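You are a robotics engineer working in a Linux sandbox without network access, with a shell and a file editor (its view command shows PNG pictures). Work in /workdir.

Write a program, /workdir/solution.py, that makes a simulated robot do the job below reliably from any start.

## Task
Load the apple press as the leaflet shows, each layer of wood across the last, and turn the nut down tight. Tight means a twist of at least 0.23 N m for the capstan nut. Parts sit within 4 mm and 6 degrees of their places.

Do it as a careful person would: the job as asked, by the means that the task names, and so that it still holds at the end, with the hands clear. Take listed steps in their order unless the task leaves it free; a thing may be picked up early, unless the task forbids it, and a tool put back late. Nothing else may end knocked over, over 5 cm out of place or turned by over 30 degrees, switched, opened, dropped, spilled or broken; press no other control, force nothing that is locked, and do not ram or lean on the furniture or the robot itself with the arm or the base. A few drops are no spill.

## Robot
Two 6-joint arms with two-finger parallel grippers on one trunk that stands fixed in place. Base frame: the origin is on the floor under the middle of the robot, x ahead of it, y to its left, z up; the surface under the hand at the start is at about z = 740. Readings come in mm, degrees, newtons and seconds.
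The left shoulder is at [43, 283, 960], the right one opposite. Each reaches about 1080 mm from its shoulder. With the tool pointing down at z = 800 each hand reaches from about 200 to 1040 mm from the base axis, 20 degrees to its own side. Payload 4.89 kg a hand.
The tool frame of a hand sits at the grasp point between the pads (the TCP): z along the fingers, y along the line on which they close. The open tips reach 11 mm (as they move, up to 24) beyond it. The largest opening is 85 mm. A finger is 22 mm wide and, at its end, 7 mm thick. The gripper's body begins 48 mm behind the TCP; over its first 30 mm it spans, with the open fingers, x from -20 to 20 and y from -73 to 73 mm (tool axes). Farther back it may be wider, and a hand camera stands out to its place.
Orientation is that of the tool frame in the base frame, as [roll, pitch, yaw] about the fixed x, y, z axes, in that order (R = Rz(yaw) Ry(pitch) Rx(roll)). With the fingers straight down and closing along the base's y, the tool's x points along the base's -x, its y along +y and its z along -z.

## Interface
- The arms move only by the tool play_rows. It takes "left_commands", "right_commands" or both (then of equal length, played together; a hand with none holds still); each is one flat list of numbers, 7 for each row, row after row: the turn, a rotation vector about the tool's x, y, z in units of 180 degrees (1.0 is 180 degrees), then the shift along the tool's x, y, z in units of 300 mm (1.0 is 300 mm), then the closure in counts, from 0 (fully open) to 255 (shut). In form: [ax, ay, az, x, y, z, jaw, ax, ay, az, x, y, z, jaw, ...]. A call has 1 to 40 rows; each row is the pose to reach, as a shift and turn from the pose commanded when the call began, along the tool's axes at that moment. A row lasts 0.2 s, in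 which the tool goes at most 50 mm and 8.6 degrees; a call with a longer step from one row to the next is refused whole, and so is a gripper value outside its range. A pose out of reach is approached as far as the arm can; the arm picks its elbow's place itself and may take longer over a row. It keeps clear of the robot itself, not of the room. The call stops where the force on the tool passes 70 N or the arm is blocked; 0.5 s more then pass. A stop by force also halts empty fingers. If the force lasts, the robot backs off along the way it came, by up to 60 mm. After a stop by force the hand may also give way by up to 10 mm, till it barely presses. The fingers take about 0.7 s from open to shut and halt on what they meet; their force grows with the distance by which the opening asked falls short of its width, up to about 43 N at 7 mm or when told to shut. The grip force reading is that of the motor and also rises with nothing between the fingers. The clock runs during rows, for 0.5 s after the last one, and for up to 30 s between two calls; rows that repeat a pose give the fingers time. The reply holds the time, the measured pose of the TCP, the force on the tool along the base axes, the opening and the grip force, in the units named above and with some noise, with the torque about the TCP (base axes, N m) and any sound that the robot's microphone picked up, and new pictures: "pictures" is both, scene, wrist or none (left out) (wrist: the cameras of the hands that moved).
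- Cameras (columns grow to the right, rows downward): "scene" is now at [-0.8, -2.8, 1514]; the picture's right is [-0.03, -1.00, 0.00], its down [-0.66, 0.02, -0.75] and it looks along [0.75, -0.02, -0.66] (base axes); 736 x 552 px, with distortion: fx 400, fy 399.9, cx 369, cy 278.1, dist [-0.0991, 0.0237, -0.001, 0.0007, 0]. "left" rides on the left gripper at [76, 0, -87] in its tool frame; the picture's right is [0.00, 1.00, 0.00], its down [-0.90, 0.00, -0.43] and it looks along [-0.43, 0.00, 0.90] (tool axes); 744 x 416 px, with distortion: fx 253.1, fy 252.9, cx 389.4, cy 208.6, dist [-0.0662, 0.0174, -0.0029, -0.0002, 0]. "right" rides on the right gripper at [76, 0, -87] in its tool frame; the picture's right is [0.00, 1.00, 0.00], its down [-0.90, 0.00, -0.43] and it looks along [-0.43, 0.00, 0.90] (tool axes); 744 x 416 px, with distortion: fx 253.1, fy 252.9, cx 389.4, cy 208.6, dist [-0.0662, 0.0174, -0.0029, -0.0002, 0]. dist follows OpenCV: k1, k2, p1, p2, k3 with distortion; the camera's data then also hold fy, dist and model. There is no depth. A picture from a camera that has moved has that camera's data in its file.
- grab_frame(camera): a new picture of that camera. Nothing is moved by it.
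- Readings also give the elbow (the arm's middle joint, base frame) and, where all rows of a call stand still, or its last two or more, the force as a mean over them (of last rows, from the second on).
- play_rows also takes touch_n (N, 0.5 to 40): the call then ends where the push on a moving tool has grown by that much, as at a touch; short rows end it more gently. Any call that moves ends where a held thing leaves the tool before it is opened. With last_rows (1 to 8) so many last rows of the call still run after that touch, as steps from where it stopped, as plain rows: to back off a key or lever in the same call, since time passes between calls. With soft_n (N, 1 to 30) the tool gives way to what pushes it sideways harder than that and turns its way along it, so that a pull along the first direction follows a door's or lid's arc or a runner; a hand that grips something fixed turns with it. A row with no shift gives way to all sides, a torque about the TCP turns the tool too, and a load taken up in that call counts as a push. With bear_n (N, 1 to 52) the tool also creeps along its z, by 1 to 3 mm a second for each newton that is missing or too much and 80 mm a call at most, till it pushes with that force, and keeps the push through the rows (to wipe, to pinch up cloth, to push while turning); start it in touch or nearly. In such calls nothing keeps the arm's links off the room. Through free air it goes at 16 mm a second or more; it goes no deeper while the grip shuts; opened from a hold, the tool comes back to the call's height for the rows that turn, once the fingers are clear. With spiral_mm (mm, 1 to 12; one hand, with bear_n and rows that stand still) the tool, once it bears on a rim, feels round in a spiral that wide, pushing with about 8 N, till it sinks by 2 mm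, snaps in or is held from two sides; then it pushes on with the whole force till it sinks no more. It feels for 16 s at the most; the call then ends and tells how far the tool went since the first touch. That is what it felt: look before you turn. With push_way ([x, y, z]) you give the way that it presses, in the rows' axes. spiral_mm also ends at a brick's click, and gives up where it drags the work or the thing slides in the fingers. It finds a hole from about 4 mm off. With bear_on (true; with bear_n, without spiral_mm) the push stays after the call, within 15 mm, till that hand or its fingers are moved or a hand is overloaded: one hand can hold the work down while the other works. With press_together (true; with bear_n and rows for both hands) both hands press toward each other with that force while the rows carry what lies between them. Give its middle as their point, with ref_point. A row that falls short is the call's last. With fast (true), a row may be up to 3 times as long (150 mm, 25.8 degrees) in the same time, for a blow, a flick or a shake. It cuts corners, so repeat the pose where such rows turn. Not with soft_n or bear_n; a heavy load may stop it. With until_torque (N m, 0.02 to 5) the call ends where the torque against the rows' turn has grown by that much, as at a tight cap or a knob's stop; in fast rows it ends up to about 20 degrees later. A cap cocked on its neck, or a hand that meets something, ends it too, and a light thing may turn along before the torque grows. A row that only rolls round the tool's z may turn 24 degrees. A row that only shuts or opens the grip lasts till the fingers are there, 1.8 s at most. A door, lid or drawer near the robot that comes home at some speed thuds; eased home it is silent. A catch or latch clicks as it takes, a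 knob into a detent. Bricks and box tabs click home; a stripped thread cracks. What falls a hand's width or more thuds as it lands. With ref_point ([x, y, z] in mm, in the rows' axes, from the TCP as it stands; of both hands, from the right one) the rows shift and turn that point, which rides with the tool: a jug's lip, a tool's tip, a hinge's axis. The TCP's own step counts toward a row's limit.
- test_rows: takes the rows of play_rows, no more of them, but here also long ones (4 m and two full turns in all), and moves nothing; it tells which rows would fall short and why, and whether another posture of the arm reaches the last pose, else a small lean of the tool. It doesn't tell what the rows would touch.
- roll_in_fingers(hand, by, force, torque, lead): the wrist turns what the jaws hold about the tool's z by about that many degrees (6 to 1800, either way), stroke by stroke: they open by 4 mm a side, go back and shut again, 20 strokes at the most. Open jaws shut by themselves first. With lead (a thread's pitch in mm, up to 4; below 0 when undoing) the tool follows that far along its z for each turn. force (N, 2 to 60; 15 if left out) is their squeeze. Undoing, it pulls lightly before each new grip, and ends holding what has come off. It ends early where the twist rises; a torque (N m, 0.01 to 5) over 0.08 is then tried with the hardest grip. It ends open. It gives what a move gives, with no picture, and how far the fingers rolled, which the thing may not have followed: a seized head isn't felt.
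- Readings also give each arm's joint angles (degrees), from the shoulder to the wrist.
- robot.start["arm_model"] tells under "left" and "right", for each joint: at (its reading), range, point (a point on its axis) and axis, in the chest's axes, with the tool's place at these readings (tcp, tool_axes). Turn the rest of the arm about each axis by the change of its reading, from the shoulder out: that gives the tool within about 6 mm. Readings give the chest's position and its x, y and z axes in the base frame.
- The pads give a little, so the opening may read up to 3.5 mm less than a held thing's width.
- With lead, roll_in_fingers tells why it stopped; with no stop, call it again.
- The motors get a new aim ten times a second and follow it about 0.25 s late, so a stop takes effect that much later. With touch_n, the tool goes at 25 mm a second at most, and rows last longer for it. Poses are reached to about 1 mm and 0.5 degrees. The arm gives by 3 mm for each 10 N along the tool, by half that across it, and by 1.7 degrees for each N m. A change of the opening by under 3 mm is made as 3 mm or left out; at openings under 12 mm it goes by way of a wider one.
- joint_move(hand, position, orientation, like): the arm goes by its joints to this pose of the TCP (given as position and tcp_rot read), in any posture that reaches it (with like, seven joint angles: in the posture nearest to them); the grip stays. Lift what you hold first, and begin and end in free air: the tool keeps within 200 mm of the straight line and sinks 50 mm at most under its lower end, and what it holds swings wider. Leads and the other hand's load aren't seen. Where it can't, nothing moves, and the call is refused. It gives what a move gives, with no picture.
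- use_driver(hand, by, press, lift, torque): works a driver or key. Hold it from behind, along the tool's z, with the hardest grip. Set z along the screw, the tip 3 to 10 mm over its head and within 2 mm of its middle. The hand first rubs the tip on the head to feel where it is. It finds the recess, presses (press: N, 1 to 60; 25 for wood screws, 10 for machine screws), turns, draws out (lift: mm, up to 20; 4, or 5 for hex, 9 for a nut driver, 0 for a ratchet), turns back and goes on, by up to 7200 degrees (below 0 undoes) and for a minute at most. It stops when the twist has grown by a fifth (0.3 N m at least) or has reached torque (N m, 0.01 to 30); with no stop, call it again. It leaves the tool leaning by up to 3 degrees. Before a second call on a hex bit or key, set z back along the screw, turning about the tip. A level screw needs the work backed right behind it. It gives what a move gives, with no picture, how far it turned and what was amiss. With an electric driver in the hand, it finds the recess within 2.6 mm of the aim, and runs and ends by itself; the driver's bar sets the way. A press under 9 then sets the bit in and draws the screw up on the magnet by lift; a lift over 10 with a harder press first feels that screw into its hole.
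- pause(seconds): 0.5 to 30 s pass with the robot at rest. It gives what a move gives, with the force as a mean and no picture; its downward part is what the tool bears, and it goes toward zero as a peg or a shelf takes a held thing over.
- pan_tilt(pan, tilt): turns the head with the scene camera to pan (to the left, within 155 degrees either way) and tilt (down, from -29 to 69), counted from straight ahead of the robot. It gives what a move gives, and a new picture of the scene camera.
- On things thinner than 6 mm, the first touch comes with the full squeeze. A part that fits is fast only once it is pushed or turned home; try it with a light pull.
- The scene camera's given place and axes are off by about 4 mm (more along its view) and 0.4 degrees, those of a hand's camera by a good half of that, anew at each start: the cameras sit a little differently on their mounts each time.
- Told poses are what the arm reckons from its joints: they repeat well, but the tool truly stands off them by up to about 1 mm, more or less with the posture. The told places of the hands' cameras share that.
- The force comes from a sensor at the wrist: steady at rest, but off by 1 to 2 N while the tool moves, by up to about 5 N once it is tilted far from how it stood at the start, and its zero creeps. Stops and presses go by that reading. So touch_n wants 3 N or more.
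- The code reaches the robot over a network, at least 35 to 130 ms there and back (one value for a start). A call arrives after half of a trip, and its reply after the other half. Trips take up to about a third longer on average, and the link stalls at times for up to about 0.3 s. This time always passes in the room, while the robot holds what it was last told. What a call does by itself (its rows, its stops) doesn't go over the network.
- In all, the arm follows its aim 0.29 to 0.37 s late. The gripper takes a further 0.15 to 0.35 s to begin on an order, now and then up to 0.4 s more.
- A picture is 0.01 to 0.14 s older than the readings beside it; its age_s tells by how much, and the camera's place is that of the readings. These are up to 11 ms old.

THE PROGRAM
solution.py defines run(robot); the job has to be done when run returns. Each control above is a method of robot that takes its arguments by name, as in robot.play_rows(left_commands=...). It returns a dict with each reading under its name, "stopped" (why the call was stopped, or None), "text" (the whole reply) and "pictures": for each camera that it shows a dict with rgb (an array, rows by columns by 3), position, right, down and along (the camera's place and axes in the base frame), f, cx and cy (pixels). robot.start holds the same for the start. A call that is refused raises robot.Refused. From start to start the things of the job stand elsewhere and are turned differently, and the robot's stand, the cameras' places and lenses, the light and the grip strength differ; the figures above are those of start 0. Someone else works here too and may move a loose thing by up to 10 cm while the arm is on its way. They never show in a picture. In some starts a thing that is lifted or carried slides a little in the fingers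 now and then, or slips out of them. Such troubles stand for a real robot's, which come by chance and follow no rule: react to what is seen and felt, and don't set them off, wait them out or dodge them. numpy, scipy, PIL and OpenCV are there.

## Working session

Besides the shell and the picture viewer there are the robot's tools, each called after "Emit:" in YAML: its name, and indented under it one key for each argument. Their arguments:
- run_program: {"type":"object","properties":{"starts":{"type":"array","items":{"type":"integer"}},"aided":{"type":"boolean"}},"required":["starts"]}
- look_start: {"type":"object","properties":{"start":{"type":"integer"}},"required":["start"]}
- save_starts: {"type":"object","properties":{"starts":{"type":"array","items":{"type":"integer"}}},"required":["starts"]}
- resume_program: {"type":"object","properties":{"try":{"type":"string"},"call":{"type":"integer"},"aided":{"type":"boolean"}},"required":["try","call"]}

Start 0 reads:
t: 0.0
left_position: [512.9, 226.9, 1108.6]
left_tcp_rot: [180.0, 0.0, 179.9]
left_wrist_force: [0.0, 0.0, 0.0]
left_torque: [0.0, 0.0, 0.0]
left_grip_width: 85.1
left_gripper_force: 0.1
left_joint angles: [7.3, -2.3, 0.0, 97.3, 95.0, 90.0, 7.2]
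left_elbow: [41.9, 414.8, 1385.1]
right_position: [573.3, -214.2, 1081.1]
right_tcp_rot: [-180.0, 0.0, 179.9]
right_wrist_force: [0.0, 0.0, 0.0]
right_torque: [0.0, 0.0, 0.0]
right_grip_width: 85.1
right_gripper_force: 0.1
right_joint angles: [7.9, 6.7, 0.0, 92.0, 98.6, 90.0, 7.9]
right_elbow: [108.0, -406.0, 1382.0]
chest position: [0.1, -0.1, 960.0]
chest axes: [[1.0, -0.0004, 0.0], [0.0004, 1.0, 0.0], [0.0, 0.0, 1.0]]
head pan, tilt: [-1.9, 41.0]
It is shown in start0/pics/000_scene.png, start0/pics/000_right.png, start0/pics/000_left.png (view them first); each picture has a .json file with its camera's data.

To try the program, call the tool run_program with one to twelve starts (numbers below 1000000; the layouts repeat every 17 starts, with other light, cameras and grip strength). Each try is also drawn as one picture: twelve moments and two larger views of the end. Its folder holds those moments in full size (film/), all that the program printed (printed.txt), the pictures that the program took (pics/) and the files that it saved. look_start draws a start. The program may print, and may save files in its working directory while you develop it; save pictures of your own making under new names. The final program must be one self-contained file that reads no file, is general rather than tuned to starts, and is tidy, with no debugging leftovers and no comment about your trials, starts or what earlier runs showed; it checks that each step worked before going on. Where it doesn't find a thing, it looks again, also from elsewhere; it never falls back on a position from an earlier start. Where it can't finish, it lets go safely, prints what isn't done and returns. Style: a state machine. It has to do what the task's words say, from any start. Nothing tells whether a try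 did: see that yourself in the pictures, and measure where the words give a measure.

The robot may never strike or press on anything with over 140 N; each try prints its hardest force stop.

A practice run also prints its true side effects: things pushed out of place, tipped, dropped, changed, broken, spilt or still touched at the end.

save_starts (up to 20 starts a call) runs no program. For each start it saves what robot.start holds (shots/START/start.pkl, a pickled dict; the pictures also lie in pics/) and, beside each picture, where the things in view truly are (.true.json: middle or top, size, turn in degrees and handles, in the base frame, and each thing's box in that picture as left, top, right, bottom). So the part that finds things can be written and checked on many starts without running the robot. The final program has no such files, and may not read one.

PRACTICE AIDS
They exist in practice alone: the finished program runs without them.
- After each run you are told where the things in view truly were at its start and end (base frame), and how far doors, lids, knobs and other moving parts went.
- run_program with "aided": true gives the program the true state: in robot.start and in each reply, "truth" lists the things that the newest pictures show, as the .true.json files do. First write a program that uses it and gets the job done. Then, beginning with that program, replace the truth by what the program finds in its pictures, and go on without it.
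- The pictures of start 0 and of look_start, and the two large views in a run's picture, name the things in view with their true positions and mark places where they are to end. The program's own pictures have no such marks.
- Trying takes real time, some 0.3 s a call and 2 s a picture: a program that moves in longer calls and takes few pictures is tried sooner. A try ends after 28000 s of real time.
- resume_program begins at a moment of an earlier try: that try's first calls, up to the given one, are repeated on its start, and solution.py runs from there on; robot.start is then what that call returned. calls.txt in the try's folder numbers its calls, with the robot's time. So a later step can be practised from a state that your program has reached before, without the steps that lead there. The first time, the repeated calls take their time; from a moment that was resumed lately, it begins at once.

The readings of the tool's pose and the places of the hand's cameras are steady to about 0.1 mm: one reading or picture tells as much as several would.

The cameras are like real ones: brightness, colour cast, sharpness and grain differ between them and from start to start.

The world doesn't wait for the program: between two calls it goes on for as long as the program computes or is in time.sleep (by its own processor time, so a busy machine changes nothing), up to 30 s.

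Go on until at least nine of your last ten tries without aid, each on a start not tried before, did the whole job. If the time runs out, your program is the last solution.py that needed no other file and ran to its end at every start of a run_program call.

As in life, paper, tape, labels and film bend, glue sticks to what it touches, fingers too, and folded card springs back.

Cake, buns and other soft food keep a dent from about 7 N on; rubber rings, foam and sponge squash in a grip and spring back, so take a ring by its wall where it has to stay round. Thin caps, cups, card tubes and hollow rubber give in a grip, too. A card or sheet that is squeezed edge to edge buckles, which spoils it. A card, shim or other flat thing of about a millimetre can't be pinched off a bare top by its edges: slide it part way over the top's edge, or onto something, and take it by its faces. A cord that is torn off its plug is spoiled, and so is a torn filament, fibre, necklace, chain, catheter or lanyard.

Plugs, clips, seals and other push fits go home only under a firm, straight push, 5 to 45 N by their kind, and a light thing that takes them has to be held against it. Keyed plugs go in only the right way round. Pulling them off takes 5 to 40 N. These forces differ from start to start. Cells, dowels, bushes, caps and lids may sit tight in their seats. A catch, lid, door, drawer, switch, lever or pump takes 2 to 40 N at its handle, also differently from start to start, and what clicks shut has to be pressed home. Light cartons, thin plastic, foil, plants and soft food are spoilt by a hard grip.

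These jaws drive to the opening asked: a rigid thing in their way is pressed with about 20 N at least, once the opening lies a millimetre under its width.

```bash
cd /workdir; ls -laR . | head -50; cat start0/pics/*.json; nproc; free -g; python3 -c "import cv2, scipy, numpy; print(cv2.__version__, scipy.__version__, numpy.__version__)"; pip list 2>/dev/null
```

```text
.:
total 16
drwxr-xr-x  4 agent agent 4096 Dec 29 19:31 .
drwxr-xr-x 22 root  root  4096 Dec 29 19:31 ..
drwxr-xr-x  2 agent agent 4096 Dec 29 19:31 pics
drwxr-xr-x  3 agent agent 4096 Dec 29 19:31 start0

./pics:
total 8
drwxr-xr-x 2 agent agent 4096 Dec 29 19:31 .
drwxr-xr-x 4 agent agent 4096 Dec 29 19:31 ..

./start0:
total 12
drwxr-xr-x 3 agent agent 4096 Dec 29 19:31 .
drwxr-xr-x 4 agent agent 4096 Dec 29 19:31 ..
drwxr-xr-x 2 agent agent 4096 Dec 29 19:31 pics

./start0/pics:
total 1448
drwxr-xr-x 2 agent agent   4096 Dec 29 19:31 .
drwxr-xr-x 3 agent agent   4096 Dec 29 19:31 ..
-rw-r--r-- 1 agent agent    271 Jan  1  1970 000_left.json
-rw-r--r-- 1 agent agent 461800 Jan  1  1970 000_left.png
-rw-r--r-- 1 agent agent    276 Jan  1  1970 000_right.json
-rw-r--r-- 1 agent agent 403511 Jan  1  1970 000_right.png
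-rw-r--r-- 1 agent agent    273 Jan  1  1970 000_scene.json
-rw-r--r-- 1 agent agent 589971 Jan  1  1970 000_scene.png
{"position": [436.5, 227.6, 1194.5], "right": [0.0012, 1.0, -0.0026], "down": [0.9024, 0.0, 0.4307], "along": [0.4307, -0.0028, -0.9024], "f": 253.1, "cx": 389.4, "cy": 208.6, "fy": 252.9, "dist": [-0.0662, 0.0174, -0.0029, -0.0002, 0], "model": "radial", "age_s": 0.038}{"position": [498.5, -214.6, 1168.5], "right": [0.0022, 1.0, -0.0021], "down": [0.9027, -0.0011, 0.4304], "along": [0.4304, -0.0029, -0.9027], "f": 253.1, "cx": 389.4, "cy": 208.6, "fy": 252.9, "dist": [-0.0662, 0.0174, -0.0029, -0.0002, 0], "model": "radial", "age_s": 0.044}{"position": [-0.8, -2.8, 1514.0], "right": [-0.0328, -0.9995, 0.0], "down": [-0.6562, 0.0215, -0.7543], "along": [0.7539, -0.0247, -0.6565], "f": 400.0, "cx": 369.0, "cy": 278.1, "fy": 399.9, "dist": [-0.0991, 0.0237, -0.001, 0.0007, 0], "model": "radial", "age_s": 0.035}2
               total        used        free      shared  buff/cache   available
Mem:               3           0           3           0           0           3
Swap:              0           0           0
4.12.0 1.16.1 2.3.5
```

View /workdir/start0/pics/000_scene.png

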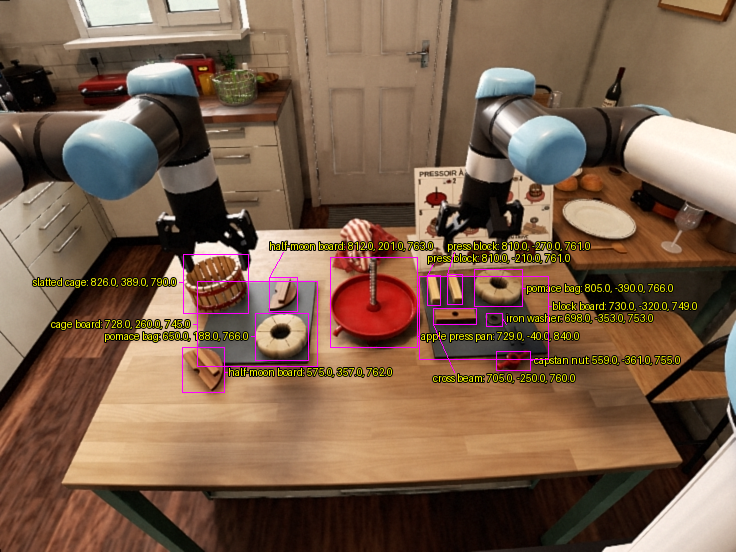

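View /workdir/start0/pics/000_right.png

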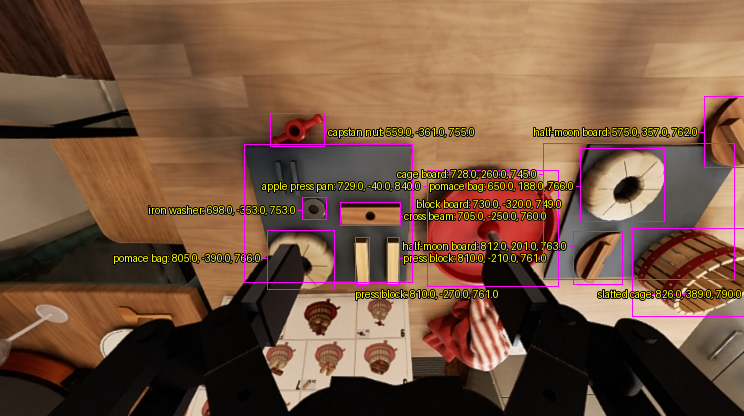

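View /workdir/start0/pics/000_left.png

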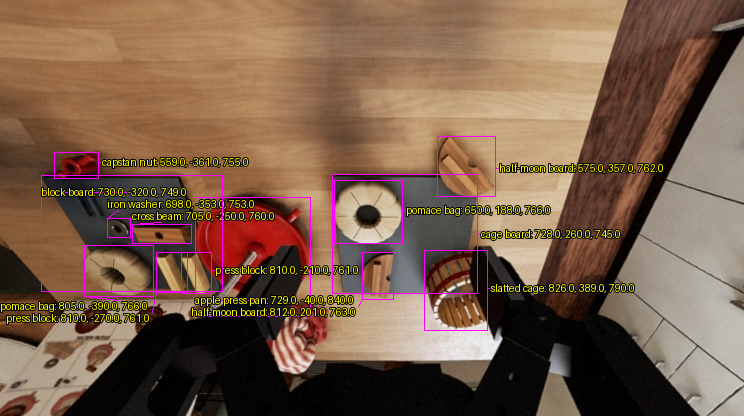

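Emit:
save_starts:
  starts: [0,1,2,3,4,5,6,7,8,9,10,11,12,13,14,15,16]

```text
shots/0: start.pkl, pics/000_scene.true.json, pics/000_right.true.json, pics/000_left.true.json
shots/1: start.pkl, pics/000_scene.true.json, pics/000_right.true.json, pics/000_left.true.json
shots/2: start.pkl, pics/000_scene.true.json, pics/000_right.true.json, pics/000_left.true.json
shots/3: start.pkl, pics/000_scene.true.json, pics/000_right.true.json, pics/000_left.true.json
shots/4: start.pkl, pics/000_scene.true.json, pics/000_right.true.json, pics/000_left.true.json
shots/5: start.pkl, pics/000_scene.true.json, pics/000_right.true.json, pics/000_left.true.json
shots/6: start.pkl, pics/000_scene.true.json, pics/000_right.true.json, pics/000_left.true.json
shots/7: start.pkl, pics/000_scene.true.json, pics/000_right.true.json, pics/000_left.true.json
shots/8: start.pkl, pics/000_scene.true.json, pics/000_right.true.json, pics/000_left.true.json
shots/9: start.pkl, pics/000_scene.true.json, pics/000_right.true.json, pics/000_left.true.json
shots/10: start.pkl, pics/000_scene.true.json, pics/000_right.true.json, pics/000_left.true.json
shots/11: start.pkl, pics/000_scene.true.json, pics/000_right.true.json, pics/000_left.true.json
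shots/12: start.pkl, pics/000_scene.true.json, pics/000_right.true.json, pics/000_left.true.json
shots/13: start.pkl, pics/000_scene.true.json, pics/000_right.true.json, pics/000_left.true.json
shots/14: start.pkl, pics/000_scene.true.json, pics/000_right.true.json, pics/000_left.true.json
shots/15: start.pkl, pics/000_scene.true.json, pics/000_right.true.json, pics/000_left.true.json
shots/16: start.pkl, pics/000_scene.true.json, pics/000_right.true.json, pics/000_left.true.json
```

Emit:
look_start:
  start: 1

```text
t: 0.0
left_position: [645.4, 368.4, 1055.4]
left_tcp_rot: [-180.0, 0.0, -180.0]
left_wrist_force: [0.0, 0.0, 0.0]
left_torque: [0.0, 0.0, 0.0]
left_grip_width: 85.1
left_gripper_force: 0.0
left_joint angles: [-8.2, 11.9, 0.0, 89.6, 101.6, 90.0, -8.2]
left_elbow: [148.1, 426.0, 1376.1]
right_position: [682.8, -325.5, 1044.8]
right_tcp_rot: [-180.0, -0.1, -180.0]
right_wrist_force: [0.0, 0.0, 0.0]
right_torque: [0.0, 0.0, 0.0]
right_grip_width: 85.1
right_gripper_force: 0.2
right_joint angles: [-3.6, 18.0, 0.0, 83.3, 101.2, 90.0, -3.6]
right_elbow: [191.9, -421.1, 1364.2]
chest position: [0.1, 0.0, 960.2]
chest axes: [[1.0, -0.0004, 0.0], [0.0004, 1.0, 0.0], [0.0, 0.0, 1.0]]
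head pan, tilt: [3.1, 42.1]
pictures: runs/002_start1/pics/000_scene.png, runs/002_start1/pics/000_right.png, runs/002_start1/pics/000_left.png
```

```bash
cd /workdir; ls -R shots/0; python3 - <<'E'
import json,pickle
d=json.load(open('shots/0/pics/000_scene.true.json'))
print(json.dumps(d,indent=None))
s=pickle.load(open('shots/0/start.pkl','rb'))
for k,v in s.items():
    if k=='pictures':
        for c,p in v.items(): print(c,{a:(b if a!='rgb' else b.shape) for a,b in p.items()})
    else: print(k,repr(v))
E
```

```text
shots/0:
pics
start.pkl

shots/0/pics:
000_left.json
000_left.png
000_left.true.json
000_right.json
000_right.png
000_right.true.json
000_scene.json
000_scene.png
000_scene.true.json
{"time_s": 0.0, "things": [{"name": "apple press pan", "centre": [729.0, -40.0, 840.0], "size": [224.0, 224.0, 200.0], "yaw": -94.0, "tilt": 0, "foot_top_z": [740.0, 940.0], "box": [330, 257, 417, 347]}, {"name": "slatted cage", "centre": [826.0, 389.0, 790.0], "size": [154.0, 154.0, 85.0], "yaw": -90.0, "tilt": 6, "foot_top_z": [737.0, 843.0], "box": [183, 254, 248, 313]}, {"name": "pomace bag", "centre": [650.0, 188.0, 766.0], "size": [128.0, 128.0, 33.0], "yaw": -90.0, "tilt": 0, "foot_top_z": [750.0, 783.0], "box": [255, 313, 308, 360]}, {"name": "pomace bag", "centre": [805.0, -390.0, 766.0], "size": [128.0, 128.0, 33.0], "yaw": -90.0, "tilt": 0, "foot_top_z": [750.0, 783.0], "box": [474, 269, 522, 306]}, {"name": "half-moon board", "centre": [575.0, 357.0, 762.0], "size": [126.0, 63.0, 26.0], "yaw": -135.0, "tilt": 8, "foot_top_z": [740.0, 784.0], "box": [182, 347, 224, 392]}, {"name": "press block", "centre": [810.0, -210.0, 761.0], "size": [22.0, 100.0, 22.0], "yaw": -90.0, "tilt": 0, "foot_top_z": [750.0, 772.0], "box": [427, 275, 440, 305]}, {"name": "half-moon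 board", "centre": [812.0, 201.0, 763.0], "size": [126.0, 63.0, 26.0], "yaw": 175.0, "tilt": 0, "foot_top_z": [750.0, 776.0], "box": [269, 277, 297, 311]}, {"name": "press block", "centre": [810.0, -270.0, 761.0], "size": [22.0, 100.0, 22.0], "yaw": -90.0, "tilt": 0, "foot_top_z": [750.0, 772.0], "box": [447, 274, 462, 304]}, {"name": "cross beam", "centre": [705.0, -250.0, 760.0], "size": [104.0, 34.0, 20.0], "yaw": -90.0, "tilt": 0, "foot_top_z": [750.0, 770.0], "box": [433, 308, 476, 324]}, {"name": "iron washer", "centre": [698.0, -353.0, 753.0], "size": [42.0, 40.0, 7.0], "yaw": 48.0, "tilt": 0, "foot_top_z": [750.0, 757.0], "box": [486, 313, 502, 326]}, {"name": "capstan nut", "centre": [559.0, -361.0, 755.0], "size": [92.0, 30.0, 30.0], "yaw": 114.0, "tilt": 0, "foot_top_z": [740.0, 770.0], "box": [496, 351, 530, 370]}, {"name": "block board", "centre": [730.0, -320.0, 749.0], "size": [280.0, 290.0, 18.0], "yaw": -90.0, "tilt": 0, "foot_top_z": [740.0, 758.0], "box": [419, 276, 548, 359]}, {"name": "cage board", "centre": [728.0, 260.0, 745.0], "size": [280.0, 290.0, 10.0], "yaw": -90.0, "tilt": 0, "foot_top_z": [740.0, 750.0], "box": [197, 281, 317, 366]}]}
stopped None
text 't: 0.0\nleft_position: [512.9, 226.9, 1108.6]\nleft_tcp_rot: [180.0, 0.0, 179.9]\nleft_wrist_force: [0.0, 0.0, 0.0]\nleft_torque: [0.0, 0.0, 0.0]\nleft_grip_width: 85.1\nleft_gripper_force: 0.1\nleft_joint angles: [7.3, -2.3, 0.0, 97.3, 95.0, 90.0, 7.2]\nleft_elbow: [41.9, 414.8, 1385.1]\nright_position: [573.3, -214.2, 1081.1]\nright_tcp_rot: [-180.0, 0.0, 179.9]\nright_wrist_force: [0.0, 0.0, 0.0]\nright_torque: [0.0, 0.0, 0.0]\nright_grip_width: 85.1\nright_gripper_force: 0.1\nright_joint angles: [7.9, 6.7, 0.0, 92.0, 98.6, 90.0, 7.9]\nright_elbow: [108.0, -406.0, 1382.0]\nchest position: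 [0.1, -0.1, 960.0]\nchest axes: [[1.0, -0.0004, 0.0], [0.0004, 1.0, 0.0], [0.0, 0.0, 1.0]]\nhead pan, tilt: [-1.9, 41.0]'
t 0.0
left_position [512.9, 226.9, 1108.6]
left_tcp_rot [180.0, 0.0, 179.9]
left_wrist_force [0.0, 0.0, 0.0]
left_torque [0.0, 0.0, 0.0]
left_grip_width 85.1
left_gripper_force 0.1
left_joint angles [7.3, -2.3, 0.0, 97.3, 95.0, 90.0, 7.2]
left_elbow [41.9, 414.8, 1385.1]
right_position [573.3, -214.2, 1081.1]
right_tcp_rot [-180.0, 0.0, 179.9]
right_wrist_force [0.0, 0.0, 0.0]
right_torque [0.0, 0.0, 0.0]
right_grip_width 85.1
right_gripper_force 0.1
right_joint angles [7.9, 6.7, 0.0, 92.0, 98.6, 90.0, 7.9]
right_elbow [108.0, -406.0, 1382.0]
chest position [0.1, -0.1, 960.0]
chest axes [[1.0, -0.0004, 0.0], [0.0004, 1.0, 0.0], [0.0, 0.0, 1.0]]
head pan, tilt [-1.9, 41.0]
scene {'position': array([-8.000e-01, -2.800e+00,  1.514e+03]), 'right': array([-0.0328, -0.9995,  0.    ]), 'down': array([-0.6562,  0.0215, -0.7543]), 'along': array([ 0.7539, -0.0247, -0.6565]), 'f': 400.0, 'cx': 369.0, 'cy': 278.1, 'fy': 399.9, 'dist': array([-0.0991,  0.0237, -0.001 ,  0.0007,  0.    ]), 'model': 'radial', 'age_s': 0.035, 'rgb': (552, 736, 3)}
right {'position': array([ 498.5, -214.6, 1168.5]), 'right': array([ 0.0022,  1.    , -0.0021]), 'down': array([ 0.9027, -0.0011,  0.4304]), 'along': array([ 0.4304, -0.0029, -0.9027]), 'f': 253.1, 'cx': 389.4, 'cy': 208.6, 'fy': 252.9, 'dist': array([-0.0662,  0.0174, -0.0029, -0.0002,  0.    ]), 'model': 'radial', 'age_s': 0.044, 'rgb': (416, 744, 3)}
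left {'position': array([ 436.5,  227.6, 1194.5]), 'right': array([ 0.0012,  1.    , -0.0026]), 'down': array([0.9024, 0.    , 0.4307]), 'along': array([ 0.4307, -0.0028, -0.9024]), 'f': 253.1, 'cx': 389.4, 'cy': 208.6, 'fy': 252.9, 'dist': array([-0.0662,  0.0174, -0.0029, -0.0002,  0.    ]), 'model': 'radial', 'age_s': 0.038, 'rgb': (416, 744, 3)}
arm_model {'left': {'at': [7.27, -2.31, 0.0, 97.29, 95.0, 89.97, 7.24], 'range': [[-170.0, 170.0], [-95.0, 112.0], [0.0, 0.0], [2.0, 164.0], [-66.0, 273.0], [-170.0, 170.0], [-175.0, 175.0]], 'point': [[60.0, 420.0, 0.0], [42.5, 283.1, 0.0], [42.5, 283.1, 0.0], [42.1, 415.2, 424.7], [429.5, 365.8, 390.7], [413.4, 239.8, 390.7], [512.6, 227.1, 290.7]], 'axis': [[0.0, 0.0, -1.0], [0.1266, 0.992, 0.0], [0.0, 0.0, 0.0], [0.1266, 0.992, 0.0], [-0.1266, -0.992, 0.0], [0.992, -0.1266, 0.0004], [-0.0003, 0.0005, 1.0]], 'slides': [False, False, False, False, False, False, False], 'tcp': [512.7, 227.0, 148.7], 'tool_axes': [[-1.0, 0.0006, -0.0003], [0.0006, 1.0, -0.0005], [0.0003, -0.0005, -1.0]]}, 'right': {'at': [7.86, 6.67, 0.0, 91.99, 98.64, 90.0, 7.94], 'range': [[-170.0, 170.0], [-95.0, 112.0], [0.0, 0.0], [2.0, 164.0], [-66.0, 273.0], [-170.0, 170.0], [-175.0, 175.0]], 'point': [[60.0, -420.0, 0.0], [41.1, -283.3, 0.0], [41.1, -283.3, 0.0], [107.9, -406.3, 422.1], [491.8, -353.3, 363.2], [474.4, -227.5, 363.2], [573.5, -213.9, 263.1]], 'axis': [[0.0, 0.0, 1.0], [-0.1367, 0.9906, 0.0], [0.0, 0.0, 0.0], [-0.1367, 0.9906, 0.0], [0.1367, -0.9906, 0.0], [-0.9906, -0.1367, 0.0002], [-0.0002, -0.0001, -1.0]], 'slides': [False, False, False, False, False, False, False], 'tcp': [573.5, -213.9, 121.1], 'tool_axes': [[-1.0, 0.0015, 0.0002], [0.0015, 1.0, -0.0001], [-0.0002, -0.0001, -1.0]]}}
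```

View /workdir/runs/002_start1/pics/000_scene.png

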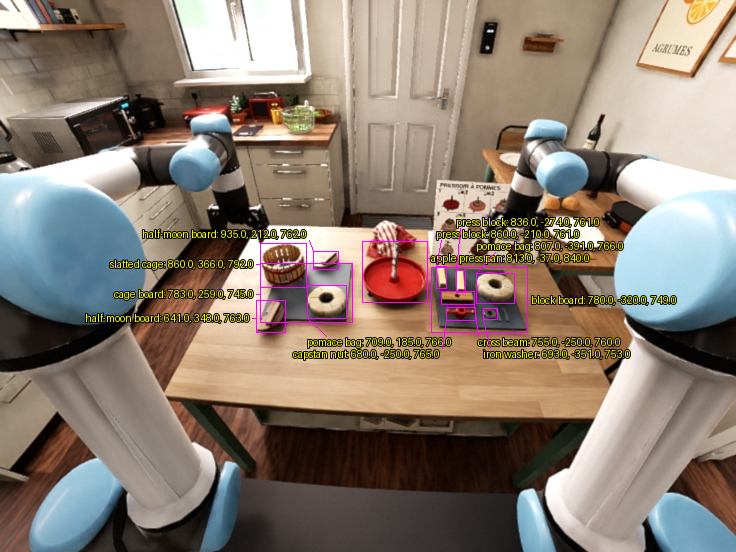

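```bash
cd /workdir; python3 - <<'E'
import json,pickle
import numpy as np, cv2
for s in range(17):
    st=pickle.load(open(f'shots/{s}/start.pkl','rb'))
    P=st['pictures']
    print('==',s,'L',st['left_position'],'R',st['right_position'],'head',st['head pan, tilt'] if 'head pan, tilt' in st else None,'scene f',P['scene']['f'],P['scene']['rgb'].shape,P['scene']['position'],'hand f',P['left']['f'],P['right']['f'],P['left']['rgb'].shape, 'chest', st.get('chest position'))
    seen={}
    for c in ['scene','left','right']:
        d=json.load(open(f'shots/{s}/pics/000_{c}.true.json'))
        for t in d['things']:
            seen[(t['name'],tuple(t['centre']))]=t
    for k,t in sorted(seen.items()):
        print('   ',t['name'].ljust(18),t['centre'],t['size'],'yaw',t['yaw'],'tilt',t['tilt'],t['foot_top_z'],{a:b for a,b in t.items() if a not in('name','centre','size','yaw','tilt','foot_top_z','box')} or '')
E
```

```text
== 0 L [512.9, 226.9, 1108.6] R [573.3, -214.2, 1081.1] head [-1.9, 41.0] scene f 400.0 (552, 736, 3) [-8.000e-01 -2.800e+00  1.514e+03] hand f 253.1 253.1 (416, 744, 3) chest [0.1, -0.1, 960.0]
    apple press pan    [729.0, -40.0, 840.0] [224.0, 224.0, 200.0] yaw -94.0 tilt 0 [740.0, 940.0] 
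    block board        [730.0, -320.0, 749.0] [280.0, 290.0, 18.0] yaw -90.0 tilt 0 [740.0, 758.0] 
    cage board         [728.0, 260.0, 745.0] [280.0, 290.0, 10.0] yaw -90.0 tilt 0 [740.0, 750.0] 
    capstan nut        [559.0, -361.0, 755.0] [92.0, 30.0, 30.0] yaw 114.0 tilt 0 [740.0, 770.0] 
    cross beam         [705.0, -250.0, 760.0] [104.0, 34.0, 20.0] yaw -90.0 tilt 0 [750.0, 770.0] 
    half-moon board    [575.0, 357.0, 762.0] [126.0, 63.0, 26.0] yaw -135.0 tilt 8 [740.0, 784.0] 
    half-moon board    [812.0, 201.0, 763.0] [126.0, 63.0, 26.0] yaw 175.0 tilt 0 [750.0, 776.0] 
    iron washer        [698.0, -353.0, 753.0] [42.0, 40.0, 7.0] yaw 48.0 tilt 0 [750.0, 757.0] 
    pomace bag         [650.0, 188.0, 766.0] [128.0, 128.0, 33.0] yaw -90.0 tilt 0 [750.0, 783.0] 
    pomace bag         [805.0, -390.0, 766.0] [128.0, 128.0, 33.0] yaw -90.0 tilt 0 [750.0, 783.0] 
    press block        [810.0, -270.0, 761.0] [22.0, 100.0, 22.0] yaw -90.0 tilt 0 [750.0, 772.0] 
    press block        [810.0, -210.0, 761.0] [22.0, 100.0, 22.0] yaw -90.0 tilt 0 [750.0, 772.0] 
    slatted cage       [826.0, 389.0, 790.0] [154.0, 154.0, 85.0] yaw -90.0 tilt 6 [737.0, 843.0] 
== 1 L [645.4, 368.4, 1055.4] R [682.8, -325.5, 1044.8] head [3.1, 42.1] scene f 312.7 (552, 736, 3) [  -1.7    4.5 1512.4] hand f 253.1 253.1 (416, 744, 3) chest [0.1, 0.0, 960.2]
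    apple press pan    [813.0, -37.0, 840.0] [224.0, 224.0, 200.0] yaw 86.0 tilt 0 [740.0, 940.0] 
    block board        [780.0, -320.0, 749.0] [280.0, 290.0, 18.0] yaw -90.0 tilt 0 [740.0, 758.0] 
    cage board         [783.0, 259.0, 745.0] [280.0, 290.0, 10.0] yaw -88.0 tilt 0 [740.0, 750.0] 
    capstan nut        [680.0, -250.0, 765.0] [92.0, 30.0, 30.0] yaw -90.0 tilt 0 [750.0, 780.0] 
    cross beam         [755.0, -250.0, 760.0] [104.0, 34.0, 20.0] yaw -90.0 tilt 0 [750.0, 770.0] 
    half-moon board    [641.0, 348.0, 763.0] [126.0, 63.0, 26.0] yaw 174.0 tilt 0 [750.0, 776.0] 
    half-moon board    [935.0, 212.0, 762.0] [126.0, 63.0, 26.0] yaw 158.0 tilt 8 [740.0, 785.0] 
    iron washer        [693.0, -351.0, 753.0] [42.0, 40.0, 7.0] yaw 127.0 tilt 0 [750.0, 757.0] 
    pomace bag         [709.0, 185.0, 766.0] [128.0, 128.0, 33.0] yaw -88.0 tilt 0 [750.0, 783.0] 
    pomace bag         [807.0, -391.0, 766.0] [128.0, 128.0, 33.0] yaw -172.0 tilt 0 [750.0, 783.0] 
    press block        [836.0, -274.0, 761.0] [22.0, 100.0, 22.0] yaw 83.0 tilt 0 [750.0, 772.0] 
    press block        [860.0, -210.0, 761.0] [22.0, 100.0, 22.0] yaw -90.0 tilt 0 [750.0, 772.0] 
    slatted cage       [860.0, 366.0, 792.0] [154.0, 154.0, 85.0] yaw -86.0 tilt 0 [750.0, 835.0] 
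== 2 L [607.2, 146.5, 1019.3] R [533.4, -323.5, 1081.4] head [-11.9, 44.1] scene f 317.8 (552, 736, 3) [  -4.9  -17.1 1509.4] hand f 253.1 253.1 (416, 744, 3) chest [0.0, 0.0, 960.0]
    apple press pan    [773.0, -162.0, 840.0] [224.0, 224.0, 200.0] yaw -93.0 tilt 0 [740.0, 940.0] 
    block board        [730.0, -470.0, 749.0] [280.0, 290.0, 18.0] yaw -90.0 tilt 0 [740.0, 758.0] 
    cage board         [730.0, 110.0, 745.0] [280.0, 290.0, 10.0] yaw -90.0 tilt 0 [740.0, 750.0] 
    capstan nut        [545.0, -553.0, 755.0] [92.0, 30.0, 30.0] yaw -126.0 tilt 0 [740.0, 770.0] 
    cross beam         [649.0, -365.0, 760.0] [104.0, 34.0, 20.0] yaw -72.0 tilt 0 [750.0, 770.0] 
    half-moon board    [617.0, 183.0, 763.0] [126.0, 63.0, 26.0] yaw -86.0 tilt 0 [750.0, 776.0] 
    half-moon board    [806.0, 19.0, 763.0] [126.0, 63.0, 26.0] yaw 180.0 tilt 0 [750.0, 776.0] 
    iron washer        [642.0, -464.0, 753.0] [42.0, 40.0, 7.0] yaw -159.0 tilt 0 [750.0, 757.0] 
    pomace bag         [653.0, 38.0, 766.0] [128.0, 128.0, 33.0] yaw -90.0 tilt 0 [750.0, 783.0] 
    pomace bag         [807.0, -570.0, 766.0] [128.0, 128.0, 33.0] yaw 23.0 tilt 0 [750.0, 783.0] 
    press block        [810.0, -420.0, 761.0] [22.0, 100.0, 22.0] yaw -90.0 tilt 0 [750.0, 772.0] 
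    press block        [810.0, -360.0, 761.0] [22.0, 100.0, 22.0] yaw -90.0 tilt 0 [750.0, 772.0] 
    slatted cage       [776.0, 223.0, 792.0] [154.0, 154.0, 85.0] yaw 9.0 tilt 0 [750.0, 835.0] 
== 3 L [560.9, 238.1, 1036.1] R [603.0, -242.2, 1086.1] head [1.3, 43.4] scene f 314.9 (552, 736, 3) [  -2.5    1.9 1510.5] hand f 253.1 253.1 (416, 744, 3) chest [-0.3, 0.0, 960.0]
    apple press pan    [781.0, -94.0, 840.0] [224.0, 224.0, 200.0] yaw 179.0 tilt 0 [740.0, 940.0] 
    block board        [780.0, -370.0, 749.0] [280.0, 290.0, 18.0] yaw -90.0 tilt 0 [740.0, 758.0] 
    cage board         [776.0, 206.0, 745.0] [280.0, 290.0, 10.0] yaw -89.0 tilt 0 [740.0, 750.0] 
    capstan nut        [677.0, -249.0, 765.0] [92.0, 30.0, 30.0] yaw -7.0 tilt 0 [750.0, 780.0] 
    cross beam         [698.0, -366.0, 760.0] [104.0, 34.0, 20.0] yaw -166.0 tilt 0 [750.0, 770.0] 
    half-moon board    [633.0, 295.0, 763.0] [126.0, 63.0, 26.0] yaw -40.0 tilt 0 [750.0, 776.0] 
    half-moon board    [939.0, 133.0, 761.0] [126.0, 63.0, 26.0] yaw -174.0 tilt 8 [739.0, 783.0] 
    iron washer        [720.0, -454.0, 759.0] [42.0, 40.0, 7.0] yaw 39.0 tilt 16 [748.0, 770.0] 
    pomace bag         [701.0, 132.0, 766.0] [128.0, 128.0, 33.0] yaw -89.0 tilt 0 [750.0, 783.0] 
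    pomace bag         [855.0, -440.0, 766.0] [128.0, 128.0, 33.0] yaw -90.0 tilt 0 [750.0, 783.0] 
    press block        [860.0, -320.0, 761.0] [22.0, 100.0, 22.0] yaw -90.0 tilt 0 [750.0, 772.0] 
    press block        [860.0, -260.0, 761.0] [22.0, 100.0, 22.0] yaw -90.0 tilt 0 [750.0, 772.0] 
    slatted cage       [904.0, 334.0, 789.0] [154.0, 154.0, 85.0] yaw -101.0 tilt 5 [737.0, 841.0] 
== 4 L [650.4, 344.7, 1119.7] R [627.0, -257.7, 1121.4] head [0.0, 48.2] scene f 338.1 (552, 736, 3) [  -6.5   -0.  1503.7] hand f 253.1 253.1 (416, 744, 3) chest [0.0, 0.1, 960.0]
    apple press leaflet [930.0, -410.0, 873.0] [420.0, 193.0, 265.0] yaw -90.0 tilt 0 [740.0, 1005.0] 
    apple press pan    [602.0, -36.0, 840.0] [224.0, 224.0, 200.0] yaw -82.0 tilt 0 [740.0, 940.0] 
    block board        [630.0, -320.0, 749.0] [280.0, 290.0, 18.0] yaw -90.0 tilt 0 [740.0, 758.0] 
    cage board         [630.0, 260.0, 745.0] [280.0, 290.0, 10.0] yaw -90.0 tilt 0 [740.0, 750.0] 
    capstan nut        [516.0, -309.0, 765.0] [92.0, 30.0, 30.0] yaw 47.0 tilt 0 [750.0, 780.0] 
    cross beam         [605.0, -250.0, 760.0] [104.0, 34.0, 20.0] yaw -90.0 tilt 0 [750.0, 770.0] 
    half-moon board    [538.0, 332.0, 763.0] [126.0, 63.0, 26.0] yaw -90.0 tilt 0 [750.0, 776.0] 
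    half-moon board    [743.0, 161.0, 763.0] [126.0, 63.0, 26.0] yaw -12.0 tilt 0 [750.0, 776.0] 
    iron washer        [522.0, -448.0, 753.0] [42.0, 40.0, 7.0] yaw -48.0 tilt 0 [750.0, 757.0] 
    pomace bag         [553.0, 188.0, 766.0] [128.0, 128.0, 33.0] yaw -90.0 tilt 0 [750.0, 783.0] 
    pomace bag         [705.0, -390.0, 766.0] [128.0, 128.0, 33.0] yaw -90.0 tilt 0 [750.0, 783.0] 
    press block        [710.0, -270.0, 761.0] [22.0, 100.0, 22.0] yaw -90.0 tilt 0 [750.0, 772.0] 
    press block        [794.0, -194.0, 751.0] [22.0, 100.0, 22.0] yaw -1.0 tilt 0 [740.0, 762.0] 
    slatted cage       [738.0, 366.0, 791.0] [154.0, 154.0, 85.0] yaw -79.0 tilt 6 [737.0, 844.0] 
== 5 L [573.9, 153.1, 1044.4] R [517.9, -214.4, 1066.6] head [-9.1, 38.6] scene f 394.3 (552, 736, 3) [-2.0000e-01 -1.3800e+01  1.5177e+03] hand f 253.1 253.1 (416, 744, 3) chest [0.0, -0.0, 960.1]
    apple press pan    [756.0, -66.0, 840.0] [224.0, 224.0, 200.0] yaw 94.0 tilt 0 [740.0, 940.0] 
    block board        [781.0, -369.0, 749.0] [280.0, 290.0, 18.0] yaw -90.0 tilt 0 [740.0, 758.0] 
    cage board         [780.0, 210.0, 745.0] [280.0, 290.0, 10.0] yaw -90.0 tilt 0 [740.0, 750.0] 
    capstan nut        [665.0, -333.0, 765.0] [92.0, 30.0, 30.0] yaw 115.0 tilt 0 [750.0, 780.0] 
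    cross beam         [756.0, -299.0, 760.0] [104.0, 34.0, 20.0] yaw -90.0 tilt 0 [750.0, 770.0] 
    half-moon board    [656.0, 299.0, 763.0] [126.0, 63.0, 26.0] yaw -84.0 tilt 0 [750.0, 776.0] 
    half-moon board    [856.0, 119.0, 763.0] [126.0, 63.0, 26.0] yaw 180.0 tilt 0 [750.0, 776.0] 
    iron washer        [702.0, -468.0, 758.0] [42.0, 40.0, 7.0] yaw 154.0 tilt 14 [748.0, 768.0] 
    pomace bag         [703.0, 138.0, 766.0] [128.0, 128.0, 33.0] yaw -90.0 tilt 0 [750.0, 783.0] 
    pomace bag         [844.0, -480.0, 766.0] [128.0, 128.0, 33.0] yaw -28.0 tilt 0 [750.0, 783.0] 
    press block        [861.0, -259.0, 761.0] [22.0, 100.0, 22.0] yaw -90.0 tilt 0 [750.0, 772.0] 
    press block        [880.0, -316.0, 761.0] [22.0, 100.0, 22.0] yaw -102.0 tilt 0 [750.0, 772.0] 
    slatted cage       [826.0, 322.0, 792.0] [154.0, 154.0, 85.0] yaw 54.0 tilt 0 [750.0, 835.0] 
== 6 L [585.1, 200.9, 1037.3] R [520.3, -206.0, 1093.1] head [-7.6, 33.3] scene f 354.6 (552, 736, 3) [   3.2  -12.  1525.9] hand f 253.1 253.1 (416, 744, 3) chest [0.0, 0.1, 960.1]
    apple press pan    [855.0, -30.0, 840.0] [224.0, 224.0, 200.0] yaw -94.0 tilt 0 [740.0, 940.0] 
    cage board         [830.0, 260.0, 745.0] [280.0, 290.0, 10.0] yaw -90.0 tilt 0 [740.0, 750.0] 
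    capstan nut        [660.0, -362.0, 755.0] [92.0, 30.0, 30.0] yaw 38.0 tilt 0 [740.0, 770.0] 
    cross beam         [769.0, -245.0, 760.0] [104.0, 34.0, 20.0] yaw -91.0 tilt 0 [750.0, 770.0] 
    half-moon board    [706.0, 370.0, 763.0] [126.0, 63.0, 26.0] yaw 57.0 tilt 0 [750.0, 776.0] 
    half-moon board    [967.0, 166.0, 763.0] [126.0, 63.0, 26.0] yaw 28.0 tilt 0 [750.0, 776.0] 
    iron washer        [797.0, -392.0, 753.0] [42.0, 40.0, 7.0] yaw 7.0 tilt 0 [750.0, 757.0] 
    pomace bag         [757.0, 177.0, 766.0] [128.0, 128.0, 33.0] yaw 85.0 tilt 0 [750.0, 783.0] 
    pomace bag         [898.0, -382.0, 766.0] [128.0, 128.0, 33.0] yaw -88.0 tilt 0 [750.0, 783.0] 
    press block        [896.0, -202.0, 761.0] [22.0, 100.0, 22.0] yaw -88.0 tilt 0 [750.0, 772.0] 
    press block        [899.0, -262.0, 761.0] [22.0, 100.0, 22.0] yaw -88.0 tilt 0 [750.0, 772.0] 
    slatted cage       [868.0, 362.0, 792.0] [154.0, 154.0, 85.0] yaw 5.0 tilt 0 [750.0, 835.0] 
== 7 L [620.0, 245.8, 1115.7] R [654.1, -312.8, 1033.4] head [-1.4, 45.4] scene f 374.6 (552, 736, 3) [  -4.1   -2.  1507.7] hand f 253.1 253.1 (416, 744, 3) chest [-0.1, 0.1, 960.1]
    apple press leaflet [1000.0, -468.0, 873.0] [420.0, 193.0, 265.0] yaw -87.0 tilt 0 [740.0, 1005.0] 
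    apple press pan    [717.0, -68.0, 840.0] [224.0, 224.0, 200.0] yaw -89.0 tilt 0 [740.0, 940.0] 
    block board        [730.0, -370.0, 749.0] [280.0, 290.0, 18.0] yaw -90.0 tilt 0 [740.0, 758.0] 
    cage board         [730.0, 210.0, 745.0] [280.0, 290.0, 10.0] yaw -90.0 tilt 0 [740.0, 750.0] 
    capstan nut        [551.0, -421.0, 755.0] [92.0, 30.0, 30.0] yaw 161.0 tilt 0 [740.0, 770.0] 
    cross beam         [638.0, -332.0, 760.0] [104.0, 34.0, 20.0] yaw -34.0 tilt 0 [750.0, 770.0] 
    half-moon board    [569.0, 283.0, 760.0] [126.0, 63.0, 26.0] yaw 82.0 tilt 13 [738.0, 781.0] 
    half-moon board    [849.0, 153.0, 763.0] [126.0, 63.0, 26.0] yaw -18.0 tilt 0 [750.0, 776.0] 
    iron washer        [665.0, -425.0, 759.0] [42.0, 40.0, 7.0] yaw 28.0 tilt 16 [749.0, 769.0] 
    pomace bag         [653.0, 138.0, 766.0] [128.0, 128.0, 33.0] yaw -90.0 tilt 0 [750.0, 783.0] 
    pomace bag         [805.0, -440.0, 766.0] [128.0, 128.0, 33.0] yaw -90.0 tilt 0 [750.0, 783.0] 
    press block        [810.0, -320.0, 761.0] [22.0, 100.0, 22.0] yaw -90.0 tilt 0 [750.0, 772.0] 
    press block        [810.0, -260.0, 761.0] [22.0, 100.0, 22.0] yaw -90.0 tilt 0 [750.0, 772.0] 
    slatted cage       [805.0, 324.0, 792.0] [154.0, 154.0, 85.0] yaw -95.0 tilt 0 [750.0, 835.0] 
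== 8 L [528.5, 188.7, 1090.6] R [538.9, -281.2, 1040.9] head [-5.0, 43.7] scene f 391.8 (552, 736, 3) [  -3.1   -7.2 1510. ] hand f 253.1 253.1 (416, 744, 3) chest [0.0, 0.0, 960.0]
    apple press pan    [780.0, -80.0, 840.0] [224.0, 224.0, 200.0] yaw -90.0 tilt 0 [740.0, 940.0] 
    block board        [780.0, -370.0, 749.0] [280.0, 290.0, 18.0] yaw -90.0 tilt 0 [740.0, 758.0] 
    cage board         [780.0, 210.0, 745.0] [280.0, 290.0, 10.0] yaw -90.0 tilt 0 [740.0, 750.0] 
    capstan nut        [679.0, -263.0, 765.0] [92.0, 30.0, 30.0] yaw -108.0 tilt 0 [750.0, 780.0] 
    cross beam         [701.0, -372.0, 760.0] [104.0, 34.0, 20.0] yaw 29.0 tilt 0 [750.0, 770.0] 
    half-moon board    [619.0, 286.0, 760.0] [126.0, 63.0, 26.0] yaw 78.0 tilt 13 [737.0, 782.0] 
    half-moon board    [918.0, 247.0, 763.0] [126.0, 63.0, 26.0] yaw 84.0 tilt 0 [750.0, 776.0] 
    iron washer        [945.0, -306.0, 748.0] [42.0, 40.0, 7.0] yaw 91.0 tilt 15 [740.0, 757.0] 
    pomace bag         [768.0, 117.0, 766.0] [128.0, 128.0, 33.0] yaw -5.0 tilt 0 [750.0, 783.0] 
    pomace bag         [856.0, -454.0, 766.0] [128.0, 128.0, 33.0] yaw 119.0 tilt 0 [750.0, 783.0] 
    press block        [825.0, -315.0, 761.0] [22.0, 100.0, 22.0] yaw 64.0 tilt 0 [750.0, 772.0] 
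    press block        [860.0, -260.0, 761.0] [22.0, 100.0, 22.0] yaw -90.0 tilt 0 [750.0, 772.0] 
    slatted cage       [784.0, 325.0, 792.0] [154.0, 154.0, 85.0] yaw 92.0 tilt 0 [750.0, 835.0] 
== 9 L [537.0, 163.3, 1084.8] R [630.5, -324.1, 1028.1] head [-7.2, 44.6] scene f 381.6 (552, 736, 3) [  -4.1  -10.3 1508.8] hand f 253.1 253.1 (416, 744, 3) chest [0.0, 0.2, 960.0]
    apple press pan    [692.0, -133.0, 840.0] [224.0, 224.0, 200.0] yaw -12.0 tilt 0 [740.0, 940.0] 
    block board        [780.0, -420.0, 749.0] [280.0, 290.0, 18.0] yaw -90.0 tilt 0 [740.0, 758.0] 
    cage board         [780.0, 160.0, 745.0] [280.0, 290.0, 10.0] yaw -90.0 tilt 0 [740.0, 750.0] 
    capstan nut        [680.0, -350.0, 765.0] [92.0, 30.0, 30.0] yaw -90.0 tilt 0 [750.0, 780.0] 
    cross beam         [758.0, -339.0, 760.0] [104.0, 34.0, 20.0] yaw -74.0 tilt 0 [750.0, 770.0] 
    half-moon board    [624.0, 275.0, 762.0] [126.0, 63.0, 26.0] yaw -5.0 tilt 8 [740.0, 783.0] 
    half-moon board    [908.0, 38.0, 763.0] [126.0, 63.0, 26.0] yaw 80.0 tilt 0 [750.0, 776.0] 
    iron washer        [747.0, -487.0, 753.0] [42.0, 40.0, 7.0] yaw 82.0 tilt 0 [750.0, 757.0] 
    pomace bag         [703.0, 88.0, 766.0] [128.0, 128.0, 33.0] yaw -90.0 tilt 0 [750.0, 783.0] 
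    pomace bag         [855.0, -490.0, 766.0] [128.0, 128.0, 33.0] yaw -90.0 tilt 0 [750.0, 783.0] 
    press block        [860.0, -310.0, 761.0] [22.0, 100.0, 22.0] yaw -90.0 tilt 0 [750.0, 772.0] 
    press block        [912.0, -376.0, 761.0] [22.0, 100.0, 22.0] yaw -114.0 tilt 0 [750.0, 772.0] 
    slatted cage       [839.0, 261.0, 792.0] [154.0, 154.0, 85.0] yaw 79.0 tilt 0 [750.0, 835.0] 
== 10 L [651.1, 283.8, 1018.2] R [711.1, -361.5, 1014.0] head [0.5, 38.4] scene f 423.1 (552, 736, 3) [1.0000e+00 7.0000e-01 1.5179e+03] hand f 253.1 253.1 (416, 744, 3) chest [-0.1, -0.0, 960.1]
    apple press leaflet [470.0, 415.0, 873.0] [420.0, 193.0, 265.0] yaw 90.0 tilt 0 [740.0, 1005.0] 
    apple press pan    [740.0, 30.0, 840.0] [224.0, 224.0, 200.0] yaw 90.0 tilt 0 [740.0, 940.0] 
    block board        [770.0, 320.0, 749.0] [280.0, 290.0, 18.0] yaw 90.0 tilt 0 [740.0, 758.0] 
    cage board         [770.0, -260.0, 745.0] [280.0, 290.0, 10.0] yaw 90.0 tilt 0 [740.0, 750.0] 
    capstan nut        [882.0, 297.0, 765.0] [92.0, 30.0, 30.0] yaw 48.0 tilt 0 [750.0, 780.0] 
    cross beam         [794.0, 278.0, 760.0] [104.0, 34.0, 20.0] yaw -91.0 tilt 0 [750.0, 770.0] 
    half-moon board    [643.0, -163.0, 763.0] [126.0, 63.0, 26.0] yaw -40.0 tilt 0 [750.0, 776.0] 
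    half-moon board    [929.0, -363.0, 761.0] [126.0, 63.0, 26.0] yaw 179.0 tilt 8 [740.0, 783.0] 
    iron washer        [829.0, 443.0, 753.0] [42.0, 40.0, 7.0] yaw 166.0 tilt 0 [750.0, 757.0] 
    pomace bag         [695.0, 390.0, 766.0] [128.0, 128.0, 33.0] yaw 90.0 tilt 0 [750.0, 783.0] 
    pomace bag         [847.0, -188.0, 766.0] [128.0, 128.0, 33.0] yaw 90.0 tilt 0 [750.0, 783.0] 
    press block        [635.0, 282.0, 761.0] [22.0, 100.0, 22.0] yaw -96.0 tilt 0 [750.0, 772.0] 
    press block        [714.0, 199.0, 761.0] [22.0, 100.0, 22.0] yaw -87.0 tilt 0 [750.0, 772.0] 
    slatted cage       [648.0, -377.0, 790.0] [154.0, 154.0, 85.0] yaw -33.0 tilt 5 [738.0, 841.0] Traceback (most recent call last):
  File "<stdin>", line 13, in <module>
KeyError: 'size'
```

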